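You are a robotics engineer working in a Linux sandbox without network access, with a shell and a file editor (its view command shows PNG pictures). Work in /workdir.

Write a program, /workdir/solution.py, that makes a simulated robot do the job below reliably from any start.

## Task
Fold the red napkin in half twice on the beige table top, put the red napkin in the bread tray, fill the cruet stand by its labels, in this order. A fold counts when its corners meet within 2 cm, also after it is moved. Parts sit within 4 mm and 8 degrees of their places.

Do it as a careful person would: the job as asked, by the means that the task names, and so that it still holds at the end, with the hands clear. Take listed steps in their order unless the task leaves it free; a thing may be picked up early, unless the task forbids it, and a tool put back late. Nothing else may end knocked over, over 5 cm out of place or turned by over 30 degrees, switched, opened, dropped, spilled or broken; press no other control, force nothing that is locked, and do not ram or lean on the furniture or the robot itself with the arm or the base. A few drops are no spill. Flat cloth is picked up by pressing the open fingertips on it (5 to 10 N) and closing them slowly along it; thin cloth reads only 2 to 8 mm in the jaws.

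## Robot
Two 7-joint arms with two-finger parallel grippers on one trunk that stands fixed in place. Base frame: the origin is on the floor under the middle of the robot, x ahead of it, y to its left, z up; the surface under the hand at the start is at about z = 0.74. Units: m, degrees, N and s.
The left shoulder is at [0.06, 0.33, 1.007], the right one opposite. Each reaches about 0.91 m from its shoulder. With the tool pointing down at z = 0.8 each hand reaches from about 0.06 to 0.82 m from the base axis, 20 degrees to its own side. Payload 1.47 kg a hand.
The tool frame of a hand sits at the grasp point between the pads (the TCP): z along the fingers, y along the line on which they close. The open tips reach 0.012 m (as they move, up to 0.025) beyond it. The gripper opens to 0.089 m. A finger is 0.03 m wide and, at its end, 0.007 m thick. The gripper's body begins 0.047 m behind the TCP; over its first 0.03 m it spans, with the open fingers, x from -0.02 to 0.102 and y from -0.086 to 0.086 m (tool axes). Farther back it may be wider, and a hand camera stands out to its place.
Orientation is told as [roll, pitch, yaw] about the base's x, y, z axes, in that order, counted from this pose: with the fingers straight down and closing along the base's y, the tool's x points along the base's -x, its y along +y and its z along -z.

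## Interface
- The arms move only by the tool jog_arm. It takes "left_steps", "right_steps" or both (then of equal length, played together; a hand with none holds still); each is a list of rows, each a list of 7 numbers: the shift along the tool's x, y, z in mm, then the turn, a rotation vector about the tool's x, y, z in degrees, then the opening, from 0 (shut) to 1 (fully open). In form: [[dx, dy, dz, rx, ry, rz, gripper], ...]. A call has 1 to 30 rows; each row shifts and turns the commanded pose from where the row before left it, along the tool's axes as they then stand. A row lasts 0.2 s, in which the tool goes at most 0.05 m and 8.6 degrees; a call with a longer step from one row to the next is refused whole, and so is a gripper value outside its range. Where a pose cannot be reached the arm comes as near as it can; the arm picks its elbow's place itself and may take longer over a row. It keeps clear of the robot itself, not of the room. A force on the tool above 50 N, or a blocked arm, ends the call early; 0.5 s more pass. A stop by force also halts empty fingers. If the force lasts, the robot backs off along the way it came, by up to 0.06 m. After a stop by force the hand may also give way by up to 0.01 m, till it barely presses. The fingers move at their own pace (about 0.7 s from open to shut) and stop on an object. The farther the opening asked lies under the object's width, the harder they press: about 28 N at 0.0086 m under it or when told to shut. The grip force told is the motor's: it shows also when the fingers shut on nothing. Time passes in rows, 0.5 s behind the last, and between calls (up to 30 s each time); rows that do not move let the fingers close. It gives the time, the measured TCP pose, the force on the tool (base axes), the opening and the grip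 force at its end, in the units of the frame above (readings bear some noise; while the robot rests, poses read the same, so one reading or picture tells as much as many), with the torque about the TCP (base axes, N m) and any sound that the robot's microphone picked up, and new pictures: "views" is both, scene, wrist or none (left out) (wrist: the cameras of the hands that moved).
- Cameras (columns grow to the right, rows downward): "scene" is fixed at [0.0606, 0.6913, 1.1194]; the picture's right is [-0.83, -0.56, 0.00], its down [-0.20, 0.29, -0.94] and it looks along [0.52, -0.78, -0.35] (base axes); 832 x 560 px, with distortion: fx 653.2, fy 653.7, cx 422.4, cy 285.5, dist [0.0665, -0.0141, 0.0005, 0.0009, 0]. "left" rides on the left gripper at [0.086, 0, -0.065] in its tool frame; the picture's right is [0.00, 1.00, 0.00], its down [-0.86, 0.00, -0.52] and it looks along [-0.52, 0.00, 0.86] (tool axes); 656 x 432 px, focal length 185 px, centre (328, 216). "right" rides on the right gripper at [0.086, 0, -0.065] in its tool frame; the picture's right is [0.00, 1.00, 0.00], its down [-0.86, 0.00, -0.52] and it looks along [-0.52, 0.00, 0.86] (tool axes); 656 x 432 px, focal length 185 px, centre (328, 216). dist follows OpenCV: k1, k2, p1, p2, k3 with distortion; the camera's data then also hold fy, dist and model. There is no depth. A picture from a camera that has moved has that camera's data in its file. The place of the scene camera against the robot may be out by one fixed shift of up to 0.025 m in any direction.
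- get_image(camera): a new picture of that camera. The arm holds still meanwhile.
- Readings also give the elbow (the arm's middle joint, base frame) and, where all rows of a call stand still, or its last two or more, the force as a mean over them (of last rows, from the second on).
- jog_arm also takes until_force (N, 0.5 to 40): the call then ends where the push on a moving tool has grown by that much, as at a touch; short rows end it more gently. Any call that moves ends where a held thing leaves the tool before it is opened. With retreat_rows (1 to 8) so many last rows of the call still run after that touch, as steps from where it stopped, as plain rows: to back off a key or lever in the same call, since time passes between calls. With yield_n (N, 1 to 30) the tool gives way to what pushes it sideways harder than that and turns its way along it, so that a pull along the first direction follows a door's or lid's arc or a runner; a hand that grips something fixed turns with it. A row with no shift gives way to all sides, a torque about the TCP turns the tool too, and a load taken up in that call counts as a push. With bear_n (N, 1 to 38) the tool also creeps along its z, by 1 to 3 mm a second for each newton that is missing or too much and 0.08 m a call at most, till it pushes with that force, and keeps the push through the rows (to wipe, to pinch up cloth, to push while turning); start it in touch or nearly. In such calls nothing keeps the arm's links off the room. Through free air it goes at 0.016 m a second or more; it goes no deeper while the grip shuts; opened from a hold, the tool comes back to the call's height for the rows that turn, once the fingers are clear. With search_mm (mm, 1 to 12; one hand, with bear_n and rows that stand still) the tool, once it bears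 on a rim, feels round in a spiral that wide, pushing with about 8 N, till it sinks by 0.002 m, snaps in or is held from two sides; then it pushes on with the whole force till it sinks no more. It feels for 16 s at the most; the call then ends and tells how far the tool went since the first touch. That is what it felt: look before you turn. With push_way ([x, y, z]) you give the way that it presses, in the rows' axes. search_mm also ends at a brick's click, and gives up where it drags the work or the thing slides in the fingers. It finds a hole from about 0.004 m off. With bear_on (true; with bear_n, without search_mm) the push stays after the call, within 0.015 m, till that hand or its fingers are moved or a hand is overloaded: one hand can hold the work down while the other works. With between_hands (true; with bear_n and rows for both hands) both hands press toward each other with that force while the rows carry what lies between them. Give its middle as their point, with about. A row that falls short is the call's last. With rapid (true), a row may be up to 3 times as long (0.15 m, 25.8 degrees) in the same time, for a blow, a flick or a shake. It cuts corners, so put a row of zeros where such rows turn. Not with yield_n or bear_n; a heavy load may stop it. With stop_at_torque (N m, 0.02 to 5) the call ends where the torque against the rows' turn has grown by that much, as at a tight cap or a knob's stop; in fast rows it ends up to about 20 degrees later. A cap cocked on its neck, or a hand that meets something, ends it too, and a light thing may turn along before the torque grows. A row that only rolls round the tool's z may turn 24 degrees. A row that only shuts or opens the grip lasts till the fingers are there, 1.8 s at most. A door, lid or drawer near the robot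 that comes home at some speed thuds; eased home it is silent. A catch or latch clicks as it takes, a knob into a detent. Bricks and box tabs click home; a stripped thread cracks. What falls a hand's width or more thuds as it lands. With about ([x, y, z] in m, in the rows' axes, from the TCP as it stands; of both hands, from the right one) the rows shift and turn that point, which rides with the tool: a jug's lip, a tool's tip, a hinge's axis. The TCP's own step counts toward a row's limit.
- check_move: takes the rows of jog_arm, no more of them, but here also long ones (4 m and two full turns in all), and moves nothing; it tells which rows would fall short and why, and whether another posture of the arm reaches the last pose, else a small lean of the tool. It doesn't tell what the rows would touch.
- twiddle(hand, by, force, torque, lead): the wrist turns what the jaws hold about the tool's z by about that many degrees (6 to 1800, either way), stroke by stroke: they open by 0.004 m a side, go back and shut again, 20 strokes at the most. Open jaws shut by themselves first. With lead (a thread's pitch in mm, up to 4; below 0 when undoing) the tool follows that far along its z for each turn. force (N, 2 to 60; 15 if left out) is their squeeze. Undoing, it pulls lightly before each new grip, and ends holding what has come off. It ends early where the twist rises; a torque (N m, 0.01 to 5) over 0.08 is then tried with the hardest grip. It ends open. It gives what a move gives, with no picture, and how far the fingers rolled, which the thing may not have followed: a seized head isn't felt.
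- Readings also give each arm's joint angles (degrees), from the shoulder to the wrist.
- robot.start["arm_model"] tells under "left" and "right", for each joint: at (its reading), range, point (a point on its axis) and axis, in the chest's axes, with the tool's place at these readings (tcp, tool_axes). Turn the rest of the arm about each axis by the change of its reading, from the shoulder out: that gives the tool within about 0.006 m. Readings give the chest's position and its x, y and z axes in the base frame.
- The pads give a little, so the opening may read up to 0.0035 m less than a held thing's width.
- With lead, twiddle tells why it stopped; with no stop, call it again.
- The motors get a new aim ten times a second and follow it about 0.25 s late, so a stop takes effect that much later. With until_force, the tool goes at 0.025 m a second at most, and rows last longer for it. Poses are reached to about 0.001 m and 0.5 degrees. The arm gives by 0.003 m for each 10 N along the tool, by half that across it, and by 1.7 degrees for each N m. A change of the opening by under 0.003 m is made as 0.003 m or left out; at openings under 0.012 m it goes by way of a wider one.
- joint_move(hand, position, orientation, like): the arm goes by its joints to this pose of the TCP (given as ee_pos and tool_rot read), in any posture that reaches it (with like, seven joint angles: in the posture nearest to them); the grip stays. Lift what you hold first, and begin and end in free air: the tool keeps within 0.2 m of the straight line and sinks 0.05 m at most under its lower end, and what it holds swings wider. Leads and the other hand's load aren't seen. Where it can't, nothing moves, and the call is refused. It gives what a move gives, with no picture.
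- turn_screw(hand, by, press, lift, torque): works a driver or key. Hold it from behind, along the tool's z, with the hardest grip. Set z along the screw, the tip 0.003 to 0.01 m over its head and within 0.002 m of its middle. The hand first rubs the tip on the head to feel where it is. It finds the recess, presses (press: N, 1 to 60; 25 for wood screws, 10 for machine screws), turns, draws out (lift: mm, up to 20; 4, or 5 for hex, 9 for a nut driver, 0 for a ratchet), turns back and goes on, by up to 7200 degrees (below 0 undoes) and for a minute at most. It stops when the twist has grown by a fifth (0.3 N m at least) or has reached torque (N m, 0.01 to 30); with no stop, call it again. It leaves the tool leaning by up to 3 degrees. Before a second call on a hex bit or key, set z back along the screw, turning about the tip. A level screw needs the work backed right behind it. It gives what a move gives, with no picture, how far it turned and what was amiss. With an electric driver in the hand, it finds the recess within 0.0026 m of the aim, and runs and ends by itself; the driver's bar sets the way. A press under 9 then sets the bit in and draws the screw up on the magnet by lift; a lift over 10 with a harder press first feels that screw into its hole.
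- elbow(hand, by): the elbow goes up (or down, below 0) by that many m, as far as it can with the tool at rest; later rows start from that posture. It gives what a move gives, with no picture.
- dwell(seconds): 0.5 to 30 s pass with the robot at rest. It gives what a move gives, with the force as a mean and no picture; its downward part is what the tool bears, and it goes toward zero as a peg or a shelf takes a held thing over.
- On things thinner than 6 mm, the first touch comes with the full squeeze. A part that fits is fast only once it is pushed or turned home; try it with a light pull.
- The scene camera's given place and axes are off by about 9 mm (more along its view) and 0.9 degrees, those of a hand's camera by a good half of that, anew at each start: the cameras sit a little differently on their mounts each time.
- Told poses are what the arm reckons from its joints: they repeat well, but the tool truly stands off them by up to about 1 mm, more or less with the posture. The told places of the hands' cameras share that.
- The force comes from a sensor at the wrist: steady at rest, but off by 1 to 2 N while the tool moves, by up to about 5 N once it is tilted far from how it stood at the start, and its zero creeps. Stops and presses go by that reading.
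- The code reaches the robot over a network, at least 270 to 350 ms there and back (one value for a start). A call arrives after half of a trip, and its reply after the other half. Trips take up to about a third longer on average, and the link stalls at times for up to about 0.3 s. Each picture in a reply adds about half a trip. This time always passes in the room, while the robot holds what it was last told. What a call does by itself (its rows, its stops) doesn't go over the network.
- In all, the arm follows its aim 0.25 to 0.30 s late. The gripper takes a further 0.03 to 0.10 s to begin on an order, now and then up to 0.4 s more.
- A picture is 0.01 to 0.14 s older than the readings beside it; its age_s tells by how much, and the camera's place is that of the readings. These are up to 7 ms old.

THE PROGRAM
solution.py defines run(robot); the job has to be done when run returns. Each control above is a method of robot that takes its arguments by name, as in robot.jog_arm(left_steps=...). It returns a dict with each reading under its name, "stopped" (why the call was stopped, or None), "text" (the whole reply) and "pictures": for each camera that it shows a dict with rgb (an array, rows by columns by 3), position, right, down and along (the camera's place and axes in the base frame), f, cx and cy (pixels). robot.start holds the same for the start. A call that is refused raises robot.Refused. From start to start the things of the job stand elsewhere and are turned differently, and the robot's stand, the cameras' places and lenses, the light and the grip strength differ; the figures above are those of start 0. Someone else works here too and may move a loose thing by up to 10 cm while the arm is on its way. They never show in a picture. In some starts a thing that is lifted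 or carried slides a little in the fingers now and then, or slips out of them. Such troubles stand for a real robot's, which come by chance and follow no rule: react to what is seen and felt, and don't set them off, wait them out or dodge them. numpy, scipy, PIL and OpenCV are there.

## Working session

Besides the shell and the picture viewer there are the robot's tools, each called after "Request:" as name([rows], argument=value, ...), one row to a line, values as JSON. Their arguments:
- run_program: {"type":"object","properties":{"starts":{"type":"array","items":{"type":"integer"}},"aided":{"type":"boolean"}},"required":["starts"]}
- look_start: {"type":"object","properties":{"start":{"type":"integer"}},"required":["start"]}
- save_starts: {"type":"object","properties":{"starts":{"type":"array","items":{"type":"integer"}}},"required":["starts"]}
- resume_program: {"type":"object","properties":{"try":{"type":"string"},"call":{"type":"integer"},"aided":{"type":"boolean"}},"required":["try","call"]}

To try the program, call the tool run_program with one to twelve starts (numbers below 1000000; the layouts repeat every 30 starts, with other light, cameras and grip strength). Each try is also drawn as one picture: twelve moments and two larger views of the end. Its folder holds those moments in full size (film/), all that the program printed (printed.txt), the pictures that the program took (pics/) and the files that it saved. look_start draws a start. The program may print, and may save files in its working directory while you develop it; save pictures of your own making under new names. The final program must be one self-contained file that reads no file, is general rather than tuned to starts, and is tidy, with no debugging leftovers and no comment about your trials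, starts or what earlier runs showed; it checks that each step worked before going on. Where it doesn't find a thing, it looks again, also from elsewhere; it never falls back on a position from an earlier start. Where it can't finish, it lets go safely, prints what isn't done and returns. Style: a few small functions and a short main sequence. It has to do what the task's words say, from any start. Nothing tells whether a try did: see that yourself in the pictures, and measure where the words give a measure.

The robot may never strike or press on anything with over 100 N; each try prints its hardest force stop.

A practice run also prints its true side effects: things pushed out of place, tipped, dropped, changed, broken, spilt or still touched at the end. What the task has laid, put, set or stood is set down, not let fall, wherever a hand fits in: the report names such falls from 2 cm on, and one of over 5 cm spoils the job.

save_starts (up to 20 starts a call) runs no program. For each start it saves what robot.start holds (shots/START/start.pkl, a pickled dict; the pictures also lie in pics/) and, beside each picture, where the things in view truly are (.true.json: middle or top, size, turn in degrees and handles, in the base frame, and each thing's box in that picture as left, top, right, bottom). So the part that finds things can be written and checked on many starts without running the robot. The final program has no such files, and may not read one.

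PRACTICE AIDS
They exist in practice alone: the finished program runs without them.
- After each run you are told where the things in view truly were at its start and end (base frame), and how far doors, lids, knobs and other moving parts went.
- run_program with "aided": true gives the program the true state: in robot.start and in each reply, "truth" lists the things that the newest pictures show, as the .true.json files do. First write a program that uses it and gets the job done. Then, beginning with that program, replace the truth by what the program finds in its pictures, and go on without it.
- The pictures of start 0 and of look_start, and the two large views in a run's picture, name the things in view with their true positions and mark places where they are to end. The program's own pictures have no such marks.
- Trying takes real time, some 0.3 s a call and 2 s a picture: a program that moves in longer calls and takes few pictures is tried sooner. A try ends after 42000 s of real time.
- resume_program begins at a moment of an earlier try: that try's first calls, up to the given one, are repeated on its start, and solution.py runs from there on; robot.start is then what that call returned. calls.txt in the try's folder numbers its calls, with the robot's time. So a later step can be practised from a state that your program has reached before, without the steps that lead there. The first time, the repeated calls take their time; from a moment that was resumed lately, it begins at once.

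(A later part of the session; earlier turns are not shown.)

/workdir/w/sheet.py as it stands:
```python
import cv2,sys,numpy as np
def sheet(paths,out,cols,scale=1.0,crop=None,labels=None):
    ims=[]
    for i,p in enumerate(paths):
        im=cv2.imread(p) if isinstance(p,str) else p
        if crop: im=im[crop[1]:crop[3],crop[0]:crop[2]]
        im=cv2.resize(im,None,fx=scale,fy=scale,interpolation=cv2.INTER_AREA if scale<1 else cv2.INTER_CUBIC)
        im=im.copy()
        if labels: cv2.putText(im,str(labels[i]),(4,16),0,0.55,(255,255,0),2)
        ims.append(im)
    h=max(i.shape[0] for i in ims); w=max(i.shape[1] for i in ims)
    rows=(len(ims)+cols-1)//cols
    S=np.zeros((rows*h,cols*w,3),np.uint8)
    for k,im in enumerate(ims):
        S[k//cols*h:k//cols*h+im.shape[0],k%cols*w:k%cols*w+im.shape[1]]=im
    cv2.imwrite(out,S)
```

```bash
cd /workdir; cat src/d_napkin.py src/dev.py w/mid.py
```

```text
# ---------------------------------------------------------------- seeing the napkin

SIDE = 0.32


def spread_place(table):
    """Where the napkin is spread: on the table's near left quarter, and nearer its edge if the table is far off."""
    return table + (np.interp(table[0], (0.66, 0.71), (-0.175, -0.198)), 0.17)


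def redness(view):
    return view.tones @ np.float32([1, -2, 1])


def cloth_box(views, table):
    """A list with the box round the napkin, if it is in sight."""
    try:
        centre, size, turn = cv2.minAreaRect(np.float32(Napkin(views, table + (-0.15, 0.05)).outline))
    except Failed:
        return []
    return [box(vec(centre, TABLE_Z), vec(size, 0.12) / 2, turn * UP)]


class Napkin:
    """The napkin's outline where all views agree on it, anticlockwise with a point every 2 mm."""

    def __init__(self, views, middle, z=TABLE_Z + 0.002):
        cells = grid(*[np.arange(-0.3, 0.3, 0.001)] * 2) + middle
        points = np.c_[cells, np.full(len(cells), z)]
        seen = np.array([view.sees(points) for view in views])
        red = np.array([view.sample(redness(view), points) for view in views]) > 0.25
        mask = ((red | ~seen).all(0) & seen.any(0)).reshape(600, 600).astype(np.uint8)
        mask = cv2.morphologyEx(mask, cv2.MORPH_OPEN, np.ones((3, 3)))
        contours = cv2.findContours(mask, cv2.RETR_EXTERNAL, cv2.CHAIN_APPROX_NONE)[0]
        contour = max(contours, key=cv2.contourArea, default=np.zeros((1, 1, 2), np.int32))
        self.area = cv2.contourArea(contour) * 1e-6 / SIDE ** 2
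        if self.area < 0.08:
            raise Failed("the napkin is not in sight")
        line = gaussian_filter1d(cells[0] + 0.001 * contour[:, 0, ::-1], 1.5, axis=0, mode="wrap")
        run = np.r_[0, np.cumsum(norm(np.diff(line, axis=0)))]
        self.outline = np.stack([np.interp(np.arange(0, run[-1], 0.002), run, part) for part in line.T], 1)

    def at(self, index):
        return self.outline[index % len(self.outline)]

    def angles(self, span):
        """The inner angle at every point of the outline, measured over span points each way."""
        ahead, back = (np.roll(self.outline, shift, 0) - self.outline for shift in (-span, span))
        return (bearing(back) - bearing(ahead)) % 360

    def tips(self):
        angles = self.angles(12)
        return np.flatnonzero((angles == minimum_filter1d(angles, 31, mode="wrap")) & (angles < 135))

    def straight_run(self, tip, way):
        """For how many points the outline runs nearly straight on from a tip."""
        points = self.at(tip + way * np.arange(166)) - self.at(tip)
        bulge = np.tril(np.abs(left_of(unit(points)) @ points.T)).max(1)
        return int(np.argmax(np.r_[bulge > 0.004 + 0.03 * norm(points), True])) - 1

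    def corner(self, way, among=True):
        """The outermost corner in a direction, where the two edges that lead to it cross."""
        index = np.where(among, self.outline @ way, -np.inf).argmax()
        lines = [(self.at(index + side * np.arange(4, 11)).mean(0), self.at(index + side * np.arange(11, 18)).mean(0))
                 for side in (-1, 1)]
        normals = np.array([left_of(unit(b - a)) for a, b in lines])
        crossing = np.linalg.lstsq(normals, [n @ a for n, (a, b) in zip(normals, lines)])[0]
        return crossing if norm(crossing - self.at(index)) < 0.008 else self.at(index)

    def square_corner(self, way, among=True):
        """The apex of the right angle that fits best round the outermost tip in a direction, and its distance from the cloth."""
        near = self.at(np.where(among, self.outline @ way, -np.inf).argmax() + np.arange(-22, 23))
        axes = heading(bearing(way) + np.arange(-12, 13, 2)[:, None] + (-45, 45))
        depths = near @ axes.mT
        best = (depths.max(1, keepdims=True) - depths).min(2).mean(1).argmin()
        apex = depths[best].max(0) @ axes[best]
        return apex, norm(near - apex).min()

    def diagonals(self):
        """The directions of the four corners, anticlockwise from the near right one."""
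        return heading(wrap(cv2.minAreaRect(np.float32(1000 * self.outline))[2], 0, 90) + vec(-135, -45, 45, 135))

    def corners(self):
        return np.array([self.corner(way) for way in self.diagonals()])

    def square(self):
        """Where the four corners belong, and how much of each is crumpled or tucked away."""
        return map(np.array, zip(*map(self.square_corner, self.diagonals())))

    def crossings(self, point, way):
        """Where a line through the napkin crosses its outline."""
        off, along = np.abs((self.outline - point) @ left_of(way)), (self.outline - self.outline.mean(0)) @ way
        ends = self.outline[[np.where(side * along > 0, off, 1).argmin() for side in (-1, 1)]]
        return point + np.outer((ends - point) @ way, way)

    def flaws(self):
        """How much the right, far, left and near edges lack at their corners, in length, and in their neighbours' length."""
        apexes, missing = self.square()
        lengths = side_lengths(apexes)
        return (np.maximum(missing, np.roll(missing, -1)) + np.maximum(0.316 - lengths, 0)
                + np.maximum(0.311 - np.minimum(np.roll(lengths, 1), np.roll(lengths, -1)), 0))


def side_lengths(corners):
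    return norm(np.roll(corners, -1, 0) - corners)


def overhang(view, point, way):
    """By how much the cloth on the table reaches beyond a point in this direction, within 2 cm."""
    offsets = grid(np.linspace(-0.015, 0.015, 7), np.linspace(-0.02, 0.02, 81))
    red = view.sample(redness(view), at_height(point + offsets @ [left_of(way), way], TABLE_Z + 0.002)) > 0.25
    return np.median(np.where(red, offsets[:, 1], -0.02).reshape(7, -1).max(1))


def top_edge(view, corner, along, inward, z=TABLE_Z + 0.003):
    """How far inside a corner the top layer's edge runs, going by the innermost sharp line in the cloth."""
    insets, run = np.arange(-0.006, 0.058, 0.0004), np.arange(0, 0.03, 0.0006)
    offsets = insets[:, None] + np.linspace(-0.2, 0.2, 11)[:, None, None] * run
    points = corner + (0.016 + run[:, None]) * along + offsets[..., None] * inward
    shade = view.sample(np.log(view.rgb[..., 0] + 20), at_height(points, z)).mean(-1)
    sharp = np.abs(gaussian_filter1d(shade, 1.6) - gaussian_filter1d(shade, 3.2)).max(0)
    return max(insets[(sharp == maximum_filter1d(sharp, 11)) & (sharp > 0.01) & (insets < 0.053)], default=0)


def open_corner(view, napkin, ways, z):
    """The corners that show where the folded napkin's open sides, facing these ways, meet; the top layer's comes last."""
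    tips = napkin.outline[(napkin.outline @ (ways + 0.35 * ways[::-1]).T).argmax(0)]
    outer = (tips @ ways.T).max(0) @ ways
    top = outer - sum(top_edge(view, outer, -along, -out, z) * out for out, along in (ways, ways[::-1]))
    return np.vstack([tips, top])


def lookouts(rig, middle):
    return {hand: arm.in_reach(vec(middle + (0, 0.1 * arm.sign), 1.03, 90 * arm.sign, 0, 0)) for hand, arm in rig.arms.items()}


def gather(rig, middle):
    """Bring both hands, from wherever they are, over the napkin's place."""
    rig.travel_both(lookouts(rig, middle))


def look_at_napkin(rig, middle):
    """See the napkin from above with both hands; an elbow that has wandered is set square again."""
    poses = lookouts(rig, middle)
    rig.move({hand: dict(to=pose, opening=OPEN) for hand, pose in poses.items()})
    for hand in HANDS:
        if abs(rig.joints(hand)[2]) > 35:
            log('  ELBOW', hand, rig.joints(hand).round())
            rig.travel(hand, poses[hand])
    return Napkin([rig.look(hand) for hand in HANDS], middle)


# ================================================================ DEV
import os, re, pickle, time, traceback
np.set_printoptions(precision=3, suppress=True, linewidth=170)
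START = int(re.findall(r'start(\d+)', os.getcwd())[-1]) if 'start' in os.getcwd() else -1
TRUTH = {}
_log = open('log.txt', 'a') if START >= 0 else None
_t0 = time.time()
def log(*a):
    if _log: _log.write(' '.join(map(str, a)) + '\n'); _log.flush()
class Spy:
    def __init__(s, robot):
        s.r = robot; s.start = robot.start; s.Refused = robot.Refused; s.n = 0; s.calls = 0; s.last = robot.start; s.tag = ''; s.take(robot.start); s.rig = None
    def take(s, o):
        tr = o.get('truth')
        if tr:
            for t in (tr['things'] if isinstance(tr, dict) else tr): TRUTH[t['name']] = t
        if 'left_ee_pos' in o: s.last = o
    def __getattr__(s, name):
        def f(**kw):
            s.calls += 1
            try: o = getattr(s.r, name)(**kw)
            except s.Refused as e:
                log('REFUSED', name, str(e)[:200]); raise
            s.take(o)
            if o.get('stopped'): log(f'  #{s.calls} t{o.get("time")} STOP', o['stopped'][:90])
            if name != 'get_image':
                m = re.findall(r'(?:sound|heard|thud|click)[^\n]*', o.get('text', ''))
                if m: log(f'  #{s.calls} SOUND', m)
            for h, p in (o.get('pictures') or {}).items():
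                pickle.dump(dict(pic=p, truth=dict(TRUTH), last={k: v for k, v in s.last.items() if k not in ('pictures', 'arm_model')},
                                 shift=s.rig.mounts.get(h) if s.rig else None), open(f'shot_{s.calls:03d}_{h}_{s.tag}.pkl', 'wb'))
            return o
        return f
def say(rig, hand, tag=''):
    o = rig.reading
    log(f"#{rig.robot.calls} t{o['time']} wall{time.time()-_t0:.0f} {tag} {hand}", rig.pose(hand), 'q', rig.joints(hand).round(), 'F', o[hand + '_wrist_force'], 'w', o[hand + '_grip_width'])
def devrig(robot):
    spy = Spy(robot); rig = Rig(spy); spy.rig = rig; return rig
def nap(tag=''):
    n = TRUTH.get('red napkin')
    if n:
        c = np.array(n['own_corners']); d = np.sort([norm(a - b) for a, b in itertools.combinations(c, 2)])
        log('  NAP', tag, n['own_corners'], 'top', n['top_z'], 'mm', (1000 * d).round().astype(int))
def peek(rig, tag, *cams):
    rig.robot.tag = tag
    for c in cams: rig.picture(c)
    for h in HANDS: say(rig, h, tag)
    if cams: nap(tag)
ROUNDS = 20
TRY = int(re.findall(r'runs/(\d+)', os.getcwd())[-1]) if 'runs' in os.getcwd() else 0
NM = dict(salt='salt cellar', pepper='pepper pot', oil='oil cruet', vinegar='vinegar cruet', herbs='herb shaker')
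def err(n, p):
    t = TRUTH.get(NM.get(n, 'cruet stand'))
    return f"err {((vec(p)[:2] - t['centre'][:2]) * 1000).round(1)} tilt {t['tilt']} z {t['foot_top_z']}" if t else ''
def compare(sc):
    if TRUTH: log('  cmp', ' '.join(f"{n}:{1000 * norm(sc.cruets[n][:2] - TRUTH[NM[n]]['centre'][:2]):.0f}" if n in sc.cruets else n + ':MISSING' for n in NM if NM[n] in TRUTH), [n for n in NM if TRUTH.get(NM[n], {}).get('tilt', 0) > 10])
VAR = {}; WALL = 1e9; LAB = [0, 1, 2, 3]; WAYS = [np.eye(2)]; CNT = dict(r=0)
_look = look_at_napkin
def look_at_napkin(rig, middle):
    tag = str(CNT['r']); CNT['r'] += 1
    rig.robot.tag = 'look' + tag; n = _look(rig, middle)
    log('ROUND', tag, 'call', rig.robot.calls, 'area', round(n.area, 3), side_lengths(n.corners()), list(n.square())[1], 't', rig.reading['time'], 'wall', round(time.time() - _t0)); nap()
    if time.time() - _t0 > WALL and not .46 < n.area < .54 and not .21 < n.area < .3: raise Failed('wall cap')
    return n
_fc = free_corners
def free_corners(rig, place, way):
    r = _fc(rig, place, way)
    if 'red napkin' in TRUTH and abs(way[1]) > .7:
        c = np.array(TRUTH['red napkin']['own_corners']); o = np.argsort(c[:, 2]); T, B = (sorted(p, key=lambda i: c[i, 0]) for p in (o[2:], o[:2]))
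        LAB[:] = [T[1], B[1], B[0], T[0]]; log('LAB', list(map(int, LAB)))
    return r
def state(tag, ways=None, *more):
    if 'red napkin' not in TRUTH: return
    if ways is not None: WAYS[0] = ways
    c = np.array(TRUTH['red napkin']['own_corners'])[LAB]
    log('ST', tag, round(1000 * norm(c[:, None] - c).max()), repr((c @ np.block([[WAYS[0].T, np.zeros((2, 1))], [0, 0, 1]]) * 1000).round().tolist()), *more)
LANDING = [(0.19, 0.14, 2), (0.14, 0.125, 2), (0.085, 0.085, 3), (0.015, 0.02, 5), (0, 0.006, 2)]; SECOND_FOLD_AT = (-0.245, 0.155)
def hem_gaps(view, middle, hem_way):
    """By how much the upper hem of the doubled napkin falls short of the lower one, at its near and its far end."""
    napkin, along = Napkin([view], middle), heading(wrap(bearing(hem_way) + 90, 0, 180))
    return vec([top_edge(view, napkin.corner(hem_way + 0.5 * end), -end, -hem_way) for end in (-along, along)])


def lopsided(view, middle, along, hem_way):
    """By how much the near half of a napkin held at its middle outreaches the far half, along the hem and across it."""
    offsets = grid(np.arange(-0.18, 0.18, 0.001), np.arange(0, 0.13, 0.001))
    points = at_height(middle + offsets @ [along, hem_way], TABLE_Z + 0.003)
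    red = view.sample(cv2.erode(redness(view), np.ones((2, 2))), points) > 0.25
    near, far = offsets[np.where(red[:, None], offsets @ [[-0.5, 0.5], [1, 1]], -1).argmax(0)]
    return vec(-near[0] - far[0], near[1] - far[1])


def middle_line(napkin, hem_way):
    """Both ends of the line that halves the doubled napkin, square to its hem; the end at the hem comes last."""
    along, middle = heading(wrap(bearing(hem_way) + 90, 0, 180)), napkin.outline.mean(0)
    near, far = (napkin.crossings(middle + end * along, hem_way)[1] for end in (-0.11, 0.11))
    along = unit(far - near)
    hem_way = left_of(along) * np.sign(left_of(along) @ hem_way)
    hem = (napkin.outline - near)[(napkin.outline - near) @ hem_way > -0.04] @ along
    return napkin.crossings(near + ((hem.min() + hem.max()) / 2 + 0.001) * along, hem_way)


def lay_back(rig, poses, along):
    """Set down a napkin that was pinched up along its middle, and stroke it flat both ways."""
    rig.move({hand: dict(z=pose[2] + 0.004) for hand, pose in poses.items()})
    let_go(rig, poses, along, 0.075)
    if touch_down(rig, poses, 0.004):
        let_go(rig, poses, -along, 0.075)


def pinch_middle(rig, scene, hem_way, slack):
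    """Pinch up both layers of the doubled napkin along their middle; returns the holds and their line.

    Returns None if the corners of the first fold do not meet, or if no pinch halves both layers evenly.
    """
    hem_hand = HANDS[int(hem_way[1] < 0)]
    leans, aim = ((-13, 8), vec(-0.002, 0.002)) if hem_hand == "left" else ((-3, 13), vec(0.0025, -0.0025))
    for _ in range(3):
        napkin = look_at_napkin(rig, scene.spread)
        if not 0.43 < napkin.area < 0.58:
            return None
        ends = middle_line(napkin, hem_way)
        hem_way = unit(ends[1] - ends[0])
        poses, line, holds = edge_holds(rig, ends, 0, bearing(hem_way) % 180, 0.019, leans)
        rig.move({hand: [dict(to=pose, by=(0, 0, 0.08)), dict(by=(0, 0, -0.04))] for hand, pose in poses.items()})
        rig.robot.tag = 'hover'
        view, along = rig.look(hem_hand), heading(line - 90)
        log('HEMGAPS', hem_gaps(view, ends.mean(0), hem_way)); nap('hover')
        if hem_gaps(view, ends.mean(0), hem_way).max() > 0.018 * slack:
            return None
        ends[1] += np.clip(overhang(view, ends[1], hem_way), -0.008, 0.008) * hem_way
        poses, line, holds = edge_holds(rig, ends + np.outer(aim, along), 0, line, 0.019, leans)
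        log('MID', hem_hand, ends.round(4).tolist(), {h: p.round(4).tolist() for h, p in poses.items()})
        if pinch(rig, poses, STILL, 10, (hem_hand, 0.0021 / slack, 0.005)):
            rig.move({hand: dict(by=(0, 0, 0.025)) for hand in holds})
            middle = np.mean([pose[:2] for pose in poses.values()], 0)
            rig.robot.tag = 'mid'
            longer, wider = lopsided(rig.look(hem_hand), middle, along, hem_way) - (0.004, 0.002)
            log('LOPSIDED', round(1000 * longer), round(1000 * wider)); peek(rig, 'mid'); nap('mid')
            if np.hypot(longer, wider) < 0.017 * slack:
                return holds, line
            lay_back(rig, poses, along)
            aim -= 0.175 * vec(longer + wider, longer)
    return None


def second_mid(rig, scene, holds, line):
    """Lift the doubled napkin, held along its middle, so that its halves hang together, and lay them down.

    Returns the place of the fold and the way that the open end faces.
    """
    along, end = heading(line - 90), scene.table + SECOND_FOLD_AT
    hoist(rig, holds, (line, line), end + 0.21 * along, PINCH_Z + 0.17)
    carry(rig, holds, [(end + ahead * along, PINCH_Z + height, line, rows) for ahead, height, rows in LANDING])
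    peek(rig, 'layA', 'left')
    let_go(rig, holds, opening=0.03)
    return end, along
```

```bash
cd /workdir; for s in 785 791; do echo == $s; grep -v "NAP\|^#.*right" runs/036_start$s/log.txt | tail -28 | cut -c1-230; done; echo == 798; tail -22 runs/036_start798/log.txt | cut -c1-220
```

```text
== 785
ROUND 25 call 500 area 0.909 [0.327 0.287 0.275 0.299] [0.006 0.004 0.021 0.015] t 1172.1 wall 3836
pair True False [ 0.66  0.01  0.77 -4.53  0.   -0.  ] [  0.36   0.04   0.77 175.47   0.     0.  ]
#504 t1188.7 wall3863 pinched left [ 0.658  0.031  0.78  -4.4    0.1   -0.008] q [20. 52. 10. 71. -9. 58. 27.] F [-0.3, 1.0, -0.7] w 0.0019
#506 t1192.4 wall3879 hang left [ 0.709  0.116  1.089 24.723 14.071 -4.837] q [15. 34.  6. 55. -3. 77. 44.] F [-0.4, 1.2, -0.7] w 0.0019
  #507 t1195.6 STOP stopped in row 9 (right hand): the force on the tool changed by as much as was asked; the 
  taut 0.2995 0.3057 0.3145
LAB [2, 3, 0, 1]
targets [[0.705, 0.131], [0.418, 0.012]] span 0.311 [ 0.005 -0.009] missing 0.0098
#512 t1205.4 wall3933 hang left [ 0.315  0.273  1.072 90.1   -0.1   -0.1  ] q [  2. -43.   6. 135.   5.  88.  97.] F [-0.1, 1.1, -0.8] w 0.0024
SHORT [('left', array([ 0.429,  0.274,  0.969, 90.   , -0.   ,  0.1  ]), array([ 0.634,  0.274,  0.769, 90.   ,  0.   ,  0.   ,  0.   ])), ('right', array([  0.409,  -0.03 ,   0.987, 269.8  ,  -0.2  ,  -0.099]), array([  0.634,  -
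#513 t1208.2 wall3943 laid left [ 0.429  0.274  0.969 90.    -0.     0.1  ] q [  0. -19.   8. 135.   3.  63.  96.] F [-0.1, 1.2, -0.5] w 0.0024
F1 abort
  ELBOW right [ -2.  84. 127.  76. -92. 127. 166.]
Traceback (most recent call last):
  File "solution.py", line 1811, in run
    for j in range(30): st=cycle(rig,sc,*st)
                           ~~~~~^^^^^^^^^^^^
  File "solution.py", line 1785, in cycle
    ends=spread(rig,sc,facing,picky); timecap(-400)
  File "solution.py", line 1317, in spread
    napkin = recover(rig, scene)
  File "solution.py", line 1276, in recover
    take_out(rig, scene)
    ~~~~~~~~^^^^^^^^^^^^
  File "solution.py", line 1262, in take_out
    raise Failed("the napkin is not in sight")
<run_path>.Failed: the napkin is not in sight

== 791
pair True False [ 0.58 -0.02  0.77  1.27  0.    0.  ] [  0.29  -0.02   0.77 181.27   0.     0.  ]
#297 t671.5 wall2109 pinched left [ 0.575 -0.001  0.781  1.2    0.2    0.004] q [ 20.  41.  15.  92. -13.  49.  42.] F [-0.1, -0.7, 0.7] w 0.0024
#299 t675.2 wall2126 hang left [ 0.609  0.108  1.087 25.1    0.133 -0.048] q [15. 26. 11. 63. -5. 91. 50.] F [0.2, -1.0, 0.4] w 0.0024
  #300 t678.5 STOP stopped in row 8 (right hand): the force on the tool changed by as much as was asked; the 
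  taut 0.2901 0.3026 0.3048
LAB [0, 3, 2, 1]
targets [[0.594, 0.111], [0.31, -0.007]] span 0.307 [0.016 0.003] missing 0.0097
  #304 t688.5 STOP stopped in row 14 (right hand): the arm was blocked; the commanded pose is now the measure
#305 t688.5 wall2186 hang left [ 0.239  0.271  1.072 88.901  0.798 -0.115] q [ -4. -61.  11. 142.  10.  97.  92.] F [0.7, -0.5, 0.4] w 0.0024
  #306 t691.3 STOP stopped in row 4 (right hand): the arm was blocked (forearm on something outside); the com
#306 t691.3 wall2199 laid left [ 0.265  0.27   1.048 89.6    0.199 -0.101] q [ -4. -56.  12. 144.  10.  90.  92.] F [0.3, -0.6, 0.5] w 0.0024
F1 abort
  ELBOW right [100.  12. -62.  99.  11.  75. 125.]
Traceback (most recent call last):
  File "solution.py", line 1811, in run
    for j in range(30): st=cycle(rig,sc,*st)
                           ~~~~~^^^^^^^^^^^^
  File "solution.py", line 1785, in cycle
    ends=spread(rig,sc,facing,picky); timecap(-400)
  File "solution.py", line 1317, in spread
    napkin = recover(rig, scene)
  File "solution.py", line 1276, in recover
    take_out(rig, scene)
    ~~~~~~~~^^^^^^^^^^^^
  File "solution.py", line 1262, in take_out
    raise Failed("the napkin is not in sight")
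<run_path>.Failed: the napkin is not in sight

== 798
  NAP hang [[0.342, -0.026, 1.055], [0.387, -0.02, 0.786], [0.544, 0.112, 0.807], [0.626, 0.096, 1.053]] top 1.084 mm [206 260 273 309 348 377]
  taut 0.2828 0.2964 0.2973
Traceback (most recent call last):
  File "solution.py", line 1811, in run
    for j in range(30): st=cycle(rig,sc,*st)
                           ~~~~~^^^^^^^^^^^^
  File "solution.py", line 1786, in cycle
    hem=first_fold(rig,sc,ends)
  File "solution.py", line 1445, in first_fold
    holds, targets, missing = drape(rig, holds, (line, FOLD_LINE), way, hem_place(scene.table, way))
                              ~~~~~^^^^^^^^^^^^^^^^^^^^^^^^^^^^^^^^^^^^^^^^^^^^^^^^^^^^^^^^^^^^^^^^^
  File "solution.py", line 1417, in drape
    targets, missing = free_corners(rig, edge - 0.14 * way, way)
                       ~~~~~~~~~~~~^^^^^^^^^^^^^^^^^^^^^^^^^^^^^
  File "solution.py", line 1745, in free_corners
    r = _fc(rig, place, way)
  File "solution.py", line 1380, in free_corners
    napkin = Napkin([rig.look(hand)], place)
  File "solution.py", line 611, in __init__
    raise Failed("the napkin is not in sight")
<run_path>.Failed: the napkin is not in sight
```

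```bash
cd /workdir; cat w/k4.py; python3 w/k4.py 036; ls w; ls runs | sed 's/_start.*//' | sort | uniq -c | tr '\n' ' '
```

```text
import sys,glob,re,numpy as np
def cs(l): return np.array(eval(l[l.index('[['):l.index(']]')+2]))
for d in sorted(glob.glob(f'runs/{sys.argv[1]}_*')):
    for l in open(d+'/log.txt'):
        if l.startswith('ST hem'): h=cs(l)
        if l.startswith('F1 d'): print(d[-3:],'F1 seen/true',*l.split()[2:],'far',(h[0]-h[1])[:2]*[-1,1],'near',(h[3]-h[2])[:2])
        if l.startswith('F2 start'): v=eval(l[9:].replace('np.True_','1').replace('np.False_','0')); print('     ',{k:v[k] for k in v if k!='flap'})
        if 'abort' in l: print(d[-3:],l.strip())
        if l.startswith('ST ') and l.split()[1] not in ('hem','slid','sgrip','over','laid','slaid'):
            c=cs(l); t=l.split()[1]
            if 'hang' in t or 'shaken' in t: print('        %-8s%3s z'%(t,l.split()[2]),(c[:,2]-c[:,2].min()).astype(int),'side',(c[:,1]-c[:,1].max()).astype(int),'splay',(c[:,0]-c[:,0].min()).astype(int))
            else: print('        %-8s%3s o'%(t,l.split()[2]),(c[:,0]-c[:,0].max()).astype(int),'side',(c[:,1]-c[:,1].max()).astype(int),'z',(c[:,2]-740).astype(int),'seen',g)
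        if l.startswith('GAP'): g=l.split()[1]
780 F1 abort
780 F1 abort
780 F1 abort
780 F1 abort
780 F1 abort
780 F1 seen/true 8 33 far [ 6. -6.] near [28. 11.]
780 F1 abort
780 F1 abort
780 F1 abort
781 F1 seen/true 5 13 far [-5. -1.] near [ 9. -9.]
      {'inset': 0.023, 'iron': 0, 'two': False, 'shake': False, 'hang': 0}
        f2       36 o [-12   0 -36 -18] side [-29  -4  -6   0] z [1 1 2 4] seen 11
        shang    40 z [ 5  0 21 25] side [-20   0  -7  -6] splay [ 2  0 18 30]
        settled  33 o [ -7   0 -23 -21] side [-18   0 -10 -15] z [ 2  4 19 25] seen 23
        seen     31 o [  0  -1 -26 -27] side [-20   0  -7 -12] z [ 8  8 19 19] seen 31
        seen     27 o [  0  -1 -16 -19] side [-20   0  -6  -6] z [ 7  5 18 19] seen 20
        seen     27 o [  0   0 -15 -19] side [-21   0  -6  -5] z [ 6  6 18 18] seen 19
        seen     27 o [ -1   0 -14 -19] side [-20   0  -5  -4] z [ 6  5 18 17] seen 19
        seen     27 o [ -1   0 -14 -19] side [-20   0  -5  -3] z [ 6  5 18 17] seen 18
781 F1 seen/true 19 16 far [-1. -2.] near [  9. -14.]
      {'inset': 0.023, 'iron': None, 'two': False, 'shake': True, 'hang': 0}
        f2       28 o [-26   0 -16 -17] side [  0 -10 -22 -19] z [1 1 4 5] seen 30
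        shang    61 z [17  0  1 32] side [  0 -13 -36  -9] splay [ 3  5  0 46]
        sshaken  93 z [13  0  2 32] side [  0  -8 -36  -8] splay [ 0 27 22 91]
        settled  76 o [-49   0 -12 -41] side [  0 -39 -66 -26] z [2 3 3 2] seen 65
781 F1 abort
782 F1 abort
782 F1 abort
782 F1 seen/true 9 5 far [ 4. -4.] near [-1. -5.]
      {'inset': 0, 'iron': None, 'two': False, 'shake': True, 'hang': 0}
        f2       33 o [-12   0 -30 -16] side [ -4 -13   0  -5] z [1 4 1 6] seen 37
        shang    24 z [ 0  1 17 18] side [-16 -16   0 -10] splay [ 0  2  2 10]
        sshaken  23 z [ 0  1 13 16] side [-18 -14   0 -11] splay [ 0  5  7 14]
        settled  17 o [ -2   0 -10  -8] side [-12 -13   0 -14] z [1 2 1 6] seen 15
        seen     17 o [  0  -1 -13 -14] side [ -9 -11   0 -16] z [5 7 5 9] seen 36
        seen     18 o [  0  -1 -10  -3] side [-13 -15   0 -14] z [5 6 5 7] seen 25
        seen     22 o [ -8  -9 -16   0] side [-14 -15   0 -14] z [5 6 5 6] seen 33
        seen     23 o [ -9 -11 -17   0] side [-15 -17   0 -15] z [5 6 5 5] seen 27
        seen     25 o [-11 -13 -18   0] side [-18 -20   0 -17] z [5 6 5 5] seen 26
782 F1 abort
782 F1 abort
782 F1 seen/true 23 5 far [1. 2.] near [ 4. -1.]
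      {'inset': 0, 'iron': 0.011, 'two': 0, 'shake': True, 'hang': 1}
        f2       35 o [-32   0 -34 -18] side [ -7 -22 -15   0] z [1 1 2 1] seen 28
        shang    34 z [20  0 28 28] side [ -4 -17 -11   0] splay [ 3  0 12 10]
        sshaken  59 z [17  0 27 31] side [ 0 -9 -2  0] splay [ 0  0 15 50]
        settled  29 o [-25   0 -26 -21] side [ -4 -13 -11   0] z [ 1  1 14 15] seen 25
        thang    27 z [10  0 22 17] side [-7 -1 -6  0] splay [ 0  0 14 21]
        seen     25 o [-16   0 -19 -12] side [  0  -1 -10  -5] z [ 5  5 18 16] seen 11
782 F1 abort
782 F1 seen/true 12 21 far [ -7. -19.] near [  2. -13.]
      {'inset': 0, 'iron': None, 'two': False, 'shake': False, 'hang': 1}
        f2       46 o [-39   0 -32 -27] side [  0 -18 -26 -45] z [15  6  3 12] seen 44
        shang    35 z [ 9  0 28 26] side [-18   0  -7 -19] splay [ 0 12 11 24]
        settled  37 o [-36   0 -19 -16] side [  0  -4  -9 -21] z [11  1  2  7] seen 4
        thang    54 z [ 1  0 27 28] side [-30   0  -1 -11] splay [ 0 34 36 43]
        seen     29 o [ -6   0 -24 -21] side [ -7   0  -3 -16] z [ 5  6  8 16] seen 320
783 F1 seen/true 14 27 far [-15.   2.] near [4. 0.]
      {'inset': 0.023, 'iron': None, 'two': 1, 'shake': True, 'hang': 1}
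        f2      146 o [ -36    0 -134  -29] side [  0 -16 -73   0] z [ 1  6 10  1] seen 49
        shang   159 z [ 44   0 156  46] side [  0 -30 -59  -8] splay [ 0 24 14  9]
        sshaken 162 z [ 49   0 161  50] side [  0 -43 -60  -7] splay [ 0 19 16  9]
        settled 151 o [ -45    0 -148  -45] side [ -4 -36 -69   0] z [ 1  7 16  1] seen 60
783 F1 abort
783 F1 abort
783 F1 abort
783 F1 abort
783 F1 seen/true 14 20 far [ -3. -14.] near [ 2. -6.]
      {'inset': 0.023, 'iron': 0, 'two': False, 'shake': False, 'hang': 1}
        f2       37 o [-33  -4 -12   0] side [-14  -3  -6   0] z [0 2 3 5] seen 17
        shang    81 z [28  0  0 37] side [-34 -32 -40   0] splay [ 6  1  0 60]
        settled  60 o [-42   0  -2 -31] side [-33 -45 -53   0] z [8 2 2 8] seen 59
784 F1 abort
784 F1 abort
784 F1 abort
784 F1 seen/true 15 18 far [-0. -3.] near [  1. -14.]
      {'inset': 0, 'iron': 0.011, 'two': False, 'shake': False, 'hang': 1}
        f2       16 o [-11  -6  -2   0] side [  0  -4 -14  -7] z [ 1  1  2 10] seen 14
        shang    53 z [ 0  8 13 18] side [-27 -15  -5   0] splay [ 0  9 16 41]
        settled  29 o [  0 -12   0  -2] side [-30 -23   0  -3] z [ 4  1  3 11] seen 4
        thang    84 z [ 1  0 11 38] side [  0 -39 -29  -8] splay [ 0 63 78 65]
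        seen    128 o [ -54  -13    0 -100] side [  0 -88 -92 -13] z [ 9  1 21 28] seen 89
784 F1 seen/true 13 11 far [-4. -1.] near [ 4. -7.]
      {'inset': 0, 'iron': None, 'two': False, 'shake': True, 'hang': 1}
        f2       36 o [-31   0 -21 -25] side [  0 -17  -5  -6] z [1 1 2 6] seen 36
        shang    40 z [18  0  9 15] side [-22 -17  -8   0] splay [ 0 15 33 34]
        sshaken  46 z [15  0  6 15] side [-25 -13  -9   0] splay [ 0 15 38 38]
        settled  44 o [-33   0  -1  -4] side [-31  -8  -4   0] z [ 0  1 10 10] seen 12
        thang    50 z [18  0  6 12] side [-20  -1  -7   0] splay [ 0 23 44 46]
        seen     17 o [-13   0   0  -3] side [-7  0 -4  0] z [ 5  5 15 15] seen 25
        seen     16 o [-15  -1   0  -3] side [-7 -1 -3  0] z [ 5  5 10 10] seen 3
784 F1 abort
784 F1 abort
785 F1 seen/true 8 8 far [ 2. -4.] near [-6.  6.]
      {'inset': 0.023, 'iron': 0, 'two': False, 'shake': True, 'hang': 1}
        f2       30 o [-29  -7   0  -5] side [ -1  -2 -10   0] z [1 1 1 2] seen 13
        shang    23 z [11  4  0  3] side [-12   0 -11  -5] splay [ 4  0 18 22]
        sshaken  26 z [9 3 0 2] side [-14   0 -13  -6] splay [ 6  0 21 26]
        settled  17 o [-17  -4   0   0] side [-11   0 -10  -7] z [1 1 1 2] seen 11
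        thang    26 z [8 0 0 7] side [-16   0  -8   0] splay [ 6  0 21 25]
        seen     18 o [-18  -2   0  -1] side [-6  0 -9 -5] z [5 5 5 6] seen 5
785 F1 seen/true 4 12 far [-6. -2.] near [ 5. -6.]
      {'inset': 0.023, 'iron': None, 'two': 1, 'shake': True, 'hang': 2}
        f2       32 o [-30   0 -15 -11] side [  0 -13 -10  -8] z [1 1 2 6] seen 33
        shang    38 z [31  0 14 17] side [ 0 -1 -6 -2] splay [ 0 20 26 35]
        sshaken  37 z [32  0 15 17] side [ 0 -1 -8 -2] splay [ 0 18 24 34]
        settled  35 o [-34   0 -10 -11] side [  0  -7 -12 -11] z [1 1 6 8] seen 10
        thang    40 z [ 0  0 32 33] side [ 0 -5 -7 -3] splay [ 0 11 17 22]
        tshaken  58 z [ 0  0 32 32] side [-22 -17 -13   0] splay [ 0 12 28 43]
        seen     39 o [  0  -8 -38 -37] side [-4 -1 -1  0] z [ 5  9 11 13] seen 38
785 F1 abort
786 F1 seen/true 27 39 far [-5. -2.] near [  2. -39.]
786 F1 abort
786 F1 abort
786 F1 abort
786 F1 abort
786 F1 abort
786 F1 seen/true 9 9 far [ 2. -8.] near [-4.  1.]
      {'inset': 0, 'iron': None, 'two': 1, 'shake': True, 'hang': 2}
        f2       21 o [-12   0 -19 -11] side [ 0 -4 -7 -1] z [ 1  2  9 11] seen 37
        shang    16 z [ 2  0 16  9] side [-7 -2 -3  0] splay [0 1 3 9]
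        sshaken  18 z [ 0  1 14  9] side [-14  -5  -3   0] splay [ 1  0  3 10]
        settled  12 o [-7  0 -9 -5] side [-12  -9  -6   0] z [1 1 3 6] seen 11
        thang    56 z [ 0  8 38 36] side [  0 -12  -6  -5] splay [ 0 30 33 43]
        tshaken  94 z [ 0  3  8 34] side [  0 -11 -85  -7] splay [ 0  1 40 58]
        seen    109 o [-29   0 -10 -55] side [   0  -28 -102   -3] z [ 6 32 12  7] seen 99
791 F1 abort
791 F1 seen/true 10 9 far [ 7. -2.] near [-8. -4.]
      {'inset': 0.023, 'iron': None, 'two': False, 'shake': True, 'hang': 0}
        f2       38 o [ -9   0 -38 -13] side [ 0 -8 -3 -4] z [1 5 3 2] seen 43
        shang    26 z [ 0  2  9 17] side [ -9  -6   0 -11] splay [ 0  5  6 20]
        sshaken  27 z [ 0  2  5 15] side [ -7  -6   0 -10] splay [ 0 11 15 22]
        settled  16 o [-2  0  0 -7] side [ -4  -6   0 -13] z [ 1  1  2 10] seen 12
        seen     16 o [  0  -2  -5 -16] side [-5 -7  0 -4] z [ 5  6  7 10] seen 18
        seen     13 o [  0  -3  -5 -12] side [-5 -7  0 -2] z [5 6 6 9] seen 12
791 F1 abort
793 F1 seen/true 8 12 far [ 3. -5.] near [-11.  -3.]
      {'inset': 0.023, 'iron': 0, 'two': False, 'shake': False, 'hang': 1}
        f2       34 o [  0  -5   0 -33] side [  0 -11 -11  -4] z [2 3 1 1] seen 4
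        shang    26 z [ 2  3  0 10] side [  0  -2  -9 -13] splay [22 18  9  0]
        settled  20 o [  0  -1  -1 -19] side [ 0  0 -4  0] z [5 2 1 0] seen 4
        thang    24 z [16  4  0 12] side [  0 -11  -3   0] splay [21 19 14  0]
        seen     23 o [ -7  -2   0 -15] side [-11 -17  -4   0] z [11 10  8  5] seen 11
793 F1 seen/true 4 6 far [-1. -5.] near [0. 1.]
      {'inset': 0.023, 'iron': None, 'two': False, 'shake': True, 'hang': 1}
        f2       32 o [ -2  -5   0 -19] side [-23 -13 -25   0] z [6 1 5 1] seen 39
        shang    32 z [ 3  1  0 13] side [-19  -6 -25   0] splay [15 11 14  0]
        sshaken  29 z [ 3  1  0 13] side [-19  -4 -23   0] splay [13 13 12  0]
        settled  33 o [  0  -1   0 -19] side [-26  -9 -25   0] z [6 1 4 1] seen 26
        thang    26 z [ 6  0  0 11] side [-22  -9 -23   0] splay [4 8 3 0]
        seen     41 o [ -2   0   0 -18] side [-38 -20 -28   0] z [11  6  8  5] seen 33
        seen     34 o [ -1   0   0 -18] side [-24 -17 -28   0] z [12  6  8  6] seen 26
793 F1 abort
798 F1 abort
798 F1 seen/true 11 13 far [-10.  -4.] near [ 8. 10.]
      {'inset': 0, 'iron': None, 'two': 1, 'shake': True, 'hang': 0}
        f2       45 o [-40   0 -34 -15] side [  0  -6 -34 -24] z [3 1 2 4] seen 28
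        shang    43 z [27  0 19 11] side [-10   0 -38 -18] splay [ 0 17 20 30]
        sshaken  42 z [26  0 15  8] side [-11   0 -39 -18] splay [ 0 19 20 31]
        settled  39 o [-28   0  -8  -6] side [-20   0 -38 -20] z [1 1 4 7] seen 23
        seen     41 o [-17   0 -10  -9] side [ -5   0 -40 -19] z [ 5  5  7 10] seen 22
        seen     40 o [-17   0  -7 -10] side [ -5   0 -40 -11] z [5 5 7 9] seen 13
798 F1 abort
798 F1 abort
802 F1 abort
802 F1 abort
802 F1 abort
802 F1 abort
802 F1 seen/true 13 11 far [ 9. -7.] near [-7. -2.]
      {'inset': 0, 'iron': None, 'two': False, 'shake': False, 'hang': 1}
        f2       25 o [ -8   0 -23  -6] side [  0 -14  -3  -6] z [ 2  1  2 18] seen 44
        shang    32 z [ 0  4 17 13] side [ -2 -12   0 -12] splay [ 0  3  1 27]
        settled  22 o [ -2   0 -16  -6] side [ -1 -14   0 -20] z [2 2 2 5] seen 33
        thang    25 z [0 2 9 9] side [ -5 -18   0 -23] splay [ 0  2  0 11]
        seen     27 o [-1  0 -4 -3] side [  0 -23  -3 -27] z [7 6 9 8] seen 26
        seen     24 o [-2  0 -2 -2] side [  0 -24  -4 -22] z [5 6 5 9] seen 17
        seen     23 o [-2  0 -1 -3] side [  0 -23  -3 -16] z [ 5  6  5 10] seen 14
802 F1 abort
802 F1 seen/true 18 15 far [-13.   7.] near [ 7. -9.]
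      {'inset': 0, 'iron': 0.011, 'two': False, 'shake': True, 'hang': 1}
802 F2 abort
802 F1 seen/true 10 3 far [-3.  0.] near [-1.  0.]
      {'inset': 0, 'iron': None, 'two': 0, 'shake': True, 'hang': 2}
        f2       28 o [-15 -26   0 -10] side [ -9  -3 -15   0] z [8 3 1 1] seen 25
        shang    46 z [32 13 11  0] side [  0  -4 -11 -14] splay [30 26  9  0]
        sshaken  44 z [32 12 12  0] side [  0  -5  -8 -13] splay [27 23  9  0]
        settled  20 o [-13   0 -14 -20] side [  0  -4 -15  -4] z [8 4 1 1] seen 11
        thang    27 z [18  0 10 13] side [-10 -13 -15   0] splay [25 20  4  0]
        tshaken  30 z [19  0 14 16] side [-13 -16 -16   0] splay [27 20  4  0]
        seen     23 o [-15   0 -16 -17] side [-11 -15 -21   0] z [13 11  5  5] seen 22
        seen     23 o [-14   0 -16 -17] side [-11 -14 -21   0] z [12 11  5  5] seen 22
        seen     21 o [ -8   0 -15 -16] side [-10 -13 -20   0] z [14 10  5  5] seen 21
807 F1 seen/true 7 7 far [6. 0.] near [-1. -5.]
      {'inset': 0.023, 'iron': None, 'two': 1, 'shake': True, 'hang': 0}
        f2       98 o [-36   0 -62 -42] side [ -4 -76   0  -5] z [1 1 1 2] seen 81
        shang    91 z [26  0 47 35] side [ -4 -77   0  -8] splay [11  0 11  9]
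        sshaken  92 z [28  0 49 35] side [ -4 -78   0  -8] splay [11  0 10  9]
        settled  92 o [-26   0 -44 -29] side [ -5 -80   0  -8] z [1 1 1 4] seen 6
807 F1 abort
807 F1 abort
807 F1 abort
807 F1 abort
a.jpg
a.png
b.jpg
c1.py
c2.py
c3.py
c4.py
cal.py
cl.py
close.pkl
close2.pkl
dv.py
e1.py
e2.py
e3.py
e36.py
e4.py
e5.py
e6.py
e7.py
e8.py
ed.py
edges.pkl
f1.py
f2.py
f3.py
f4.py
f_cloth_026.py
f_cloth_027.py
f_cloth_drape.py
f_cloth_mid.py
f_cloth_old.py
flat035.pkl
g1.py
g2.py
g3.py
g4.py
g5.py
g6.py
g7.py
g8.py
g9.py
h1.py
h2.py
h3.py
h4.py
h5.py
h6.py
h7.py
h8.py
i1.py
j1.py
j2.py
j3.py
j4.py
j5.py
k1.py
k2.py
k3.py
k4.py
k5.py
kin0.py
lay.py
lg.sh
lib0.py
lib1.py
map.py
mc.py
mid.py
n1.py
n10.py
n2.py
n3.py
n4.py
n5.py
n6.py
n7.log
n7.py
n8.py
n9.py
n9.py.new
n9b.py
outlines.pkl
q1.py
q2.py
q3.py
q4.py
q5.py
q6.py
r1.py
r2.py
r3.py
r4.py
r5.py
rounds.pkl
s1.py
s2.py
sc0.jpg
sc15.jpg
sheet.py
show.sh
src_before_030
src_before_cruets
state_105.pkl
state_109.pkl
state_128.pkl
state_135.pkl
state_139.pkl
state_15.pkl
state_158.pkl
state_165.pkl
state_169.pkl
state_19.pkl
state_195.pkl
state_2.pkl
state_248.pkl
state_255.pkl
state_259.pkl
state_278.pkl
state_285.pkl
state_289.pkl
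state_308.pkl
state_315.pkl
state_319.pkl
state_338.pkl
state_345.pkl
state_349.pkl
state_368.pkl
state_375.pkl
state_379.pkl
state_38.pkl
state_398.pkl
state_405.pkl
state_409.pkl
state_428.pkl
state_435.pkl
state_439.pkl
state_45.pkl
state_458.pkl
state_465.pkl
state_469.pkl
state_49.pkl
state_68.pkl
state_75.pkl
state_79.pkl
state_8.pkl
state_98.pkl
sum.py
t.py
t1.py
t2.py
v1.py
v10.py
v11.py
v12.py
v13.py
v14.py
v15.py
v16.py
v2.py
v3.py
v4.py
v5.py
v6.py
v7.py
v8.py
v9.py
view.py
x1.py
x10.py
x2.py
x3.py
x4.py
x5.py
x6.py
x7.py
x8.py
x9.py
y0.py
y1.py
      1 003       6 004       1 005      10 006      12 007       4 008       6 009       1 010       1 011       6 012       1 013       1 014       2 015       1 016       1 017       6 018       1 019       1 020       1 021       1 022       1 023       1 024       6 025       6 026      12 027      12 028      12 029      12 030      12 031      12 032      12 033       1 034      12 035      12 036 
```

```bash
cd /workdir; ls -d src*; for f in w/f_cloth_old.py w/f_cloth_026.py w/f_cloth_027.py w/f_cloth_drape.py; do echo "== $f"; grep -A1 "^def .*fold" $f | grep -v "^--" | cut -c1-200; done; ls *.md notes* 2>/dev/null; for r in 018 025 026 027 028 029 030 031 032 033 035; do echo -n "$r: "; cat runs/${r}_*/log.txt | grep -oE "^(F1|F2|TRAY|MID|LOPSIDED|ST [a-z0-9]+|FOLD[0-9]*|RESULT)" | sort | uniq -c | tr -s ' \n' ' '; echo; done
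```

```text
src
src_030
src_031
src_032
src_033
src_034
src_035
src_036
== w/f_cloth_old.py
def first_fold(rig, scene, napkin, free_side):
    """Lift the flat napkin by both ends of its middle line and lay it down doubled."""
def second_fold(rig, scene, napkin):
    """Lift the doubled napkin by its middle and lay it down doubled again."""
== w/f_cloth_026.py
def first_fold(rig, scene, ends):
    """Lift the flat napkin by an edge, lay its lower half down, and set the held corners on the free ones.
def second_fold(rig, scene, napkin, hem_way):
    """Lift both layers by the line that halves the hems, and lay them down doubled; returns the way of the open end."""
== w/f_cloth_027.py
def fold(rig, scene, ends, layers, goal_line, inward):
    """Lift the napkin by an edge, lay its lower half down, and set the held corners on the free ones.
def second_fold(rig, scene, napkin, hem_way):
    """Lift both layers by the line that halves the hems, and lay them down doubled; returns the way of the open end."""
== w/f_cloth_drape.py
def fold(rig, scene, ends, layers, goal_line):
    """Lift the napkin by an edge, lay its lower half down, and set the held corners on the free ones.
018: 
025: 
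026: 
027: 
028: 
029: 
030:  6 MID 
031:  10 MID 
032:  12 MID 
033:  14 MID 16 ST gripped 7 ST hang 29 ST hem0 29 ST hem1 9 ST laid 7 ST laidout 48 ST nudged 7 ST out 9 ST over 7 ST slid 9 ST tray 
035:  51 F1 74 F2 9 LOPSIDED 15 MID 102 ST hem 28 ST laid 28 ST over 107 ST seen 32 ST slid 28 TRAY 
```

```bash
cd /workdir; cat w/dv.py w/q1.py | cut -c1-260; grep -h "^F1 d\|^HEMGAPS\|^LOPSIDED\|^F2\|^TRAY\|pinched\|^GAP\|abort" runs/035_start770/log.txt 2>/dev/null | head -5; ls -d runs/035_* runs/033_* | tr '\n' ' '
```

```text
import sys,glob,pickle,re,time;sys.path.insert(0,'/workdir/w')
import os
SRC=[f for f in sorted(glob.glob('/workdir/src/[a-h]_*.py'))]
exec(''.join(open(f).read() for f in SRC))
from sheet import sheet
np.set_printoptions(precision=3,suppress=True,linewidth=200)
NM=dict(salt='salt cellar',pepper='pepper pot',oil='oil cruet',vinegar='vinegar cruet',herbs='herb shaker')
C0=np.array([.086,0,-.065]); _a=np.radians(31.1); A0=np.array([[0,1,0],[-np.cos(_a),0,-np.sin(_a)],[-np.sin(_a),0,np.cos(_a)]]).T
def load(f): return pickle.load(open(f,'rb'))
def runs(pat): return sorted(glob.glob('/workdir/runs/'+pat),key=lambda r:[int(x) for x in re.findall(r'\d+',r)])
def frame(pic):
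    v=View(pic); tool=v.axes@A0.T; return v.position-tool@C0,tool
def shift_of(run,h):
    f=f'{run}/mount_{h}.npy'
    if not os.path.exists(f):
        pics=[d['pic'] for d in map(load,sorted(glob.glob(f'{run}/shot_*_{h}_*.pkl'))[:12]) if d['last'][h+'_grip_width']>.088][:6]
        np.save(f,calibrate(pics,*frame(pics[-1])))
    return np.load(f)
def view_of(f):
    d=load(f); h=f.split('/')[-1].split('_')[2]; tcp,tool=frame(d['pic']); w=d['last'][h+'_grip_width']
    v=View(d['pic'],d['shift'] if d.get('shift') is not None and np.size(d['shift'])==6 and np.any(d['shift']) else shift_of(os.path.dirname(f),h)).hide_fingers(tcp,tool,w); v.truth=d['truth']; v.T=vec(v.truth['beige table top']['top'][:2]); 'survey' in f and 
def views(run,pat): return [view_of(f) for f in sorted(glob.glob(f'{run}/shot_{pat}.pkl'))]
def plane(v,o,u,w,nu,nw):
    """image with rows along w, cols along u"""
    P=o+np.arange(nw)[:,None,None]*vec(w)+np.arange(nu)[None,:,None]*vec(u); return v.sample(v.rgb,P)[...,::-1].clip(0,255).astype(np.uint8).copy()
def log(*a):
    if os.environ.get('V'): print(*a)
exec(open('w/dv.py').read())
import sys
ims=[];lab=[]
crop=[int(x) for x in sys.argv[3].split(',')] if sys.argv[3]!='-' else None
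for pat in sys.argv[4:]:
  for f in sorted(glob.glob('runs/'+pat)):
    im=pickle.load(open(f,'rb'))['pic']['rgb'][...,::-1]; ims.append(im); lab.append(f.split('start')[1].replace('shot_','')[:-4])
sheet(ims,'w/a.jpg',int(sys.argv[1]),float(sys.argv[2]),crop=crop,labels=lab)
runs/033_start722 runs/033_start723 runs/033_start725 runs/033_start727 runs/033_start728 runs/033_start729 runs/033_start731 runs/033_start733 runs/033_start735 runs/033_start739 runs/033_start743 runs/033_start747 runs/035_start750 runs/035_start751 runs/035_start752 runs/035_start754 runs/035_start759 runs/035_start761 runs/035_start762 runs/035_start763 runs/035_start764 runs/035_start765 runs/035_start772 runs/035_start773 
```

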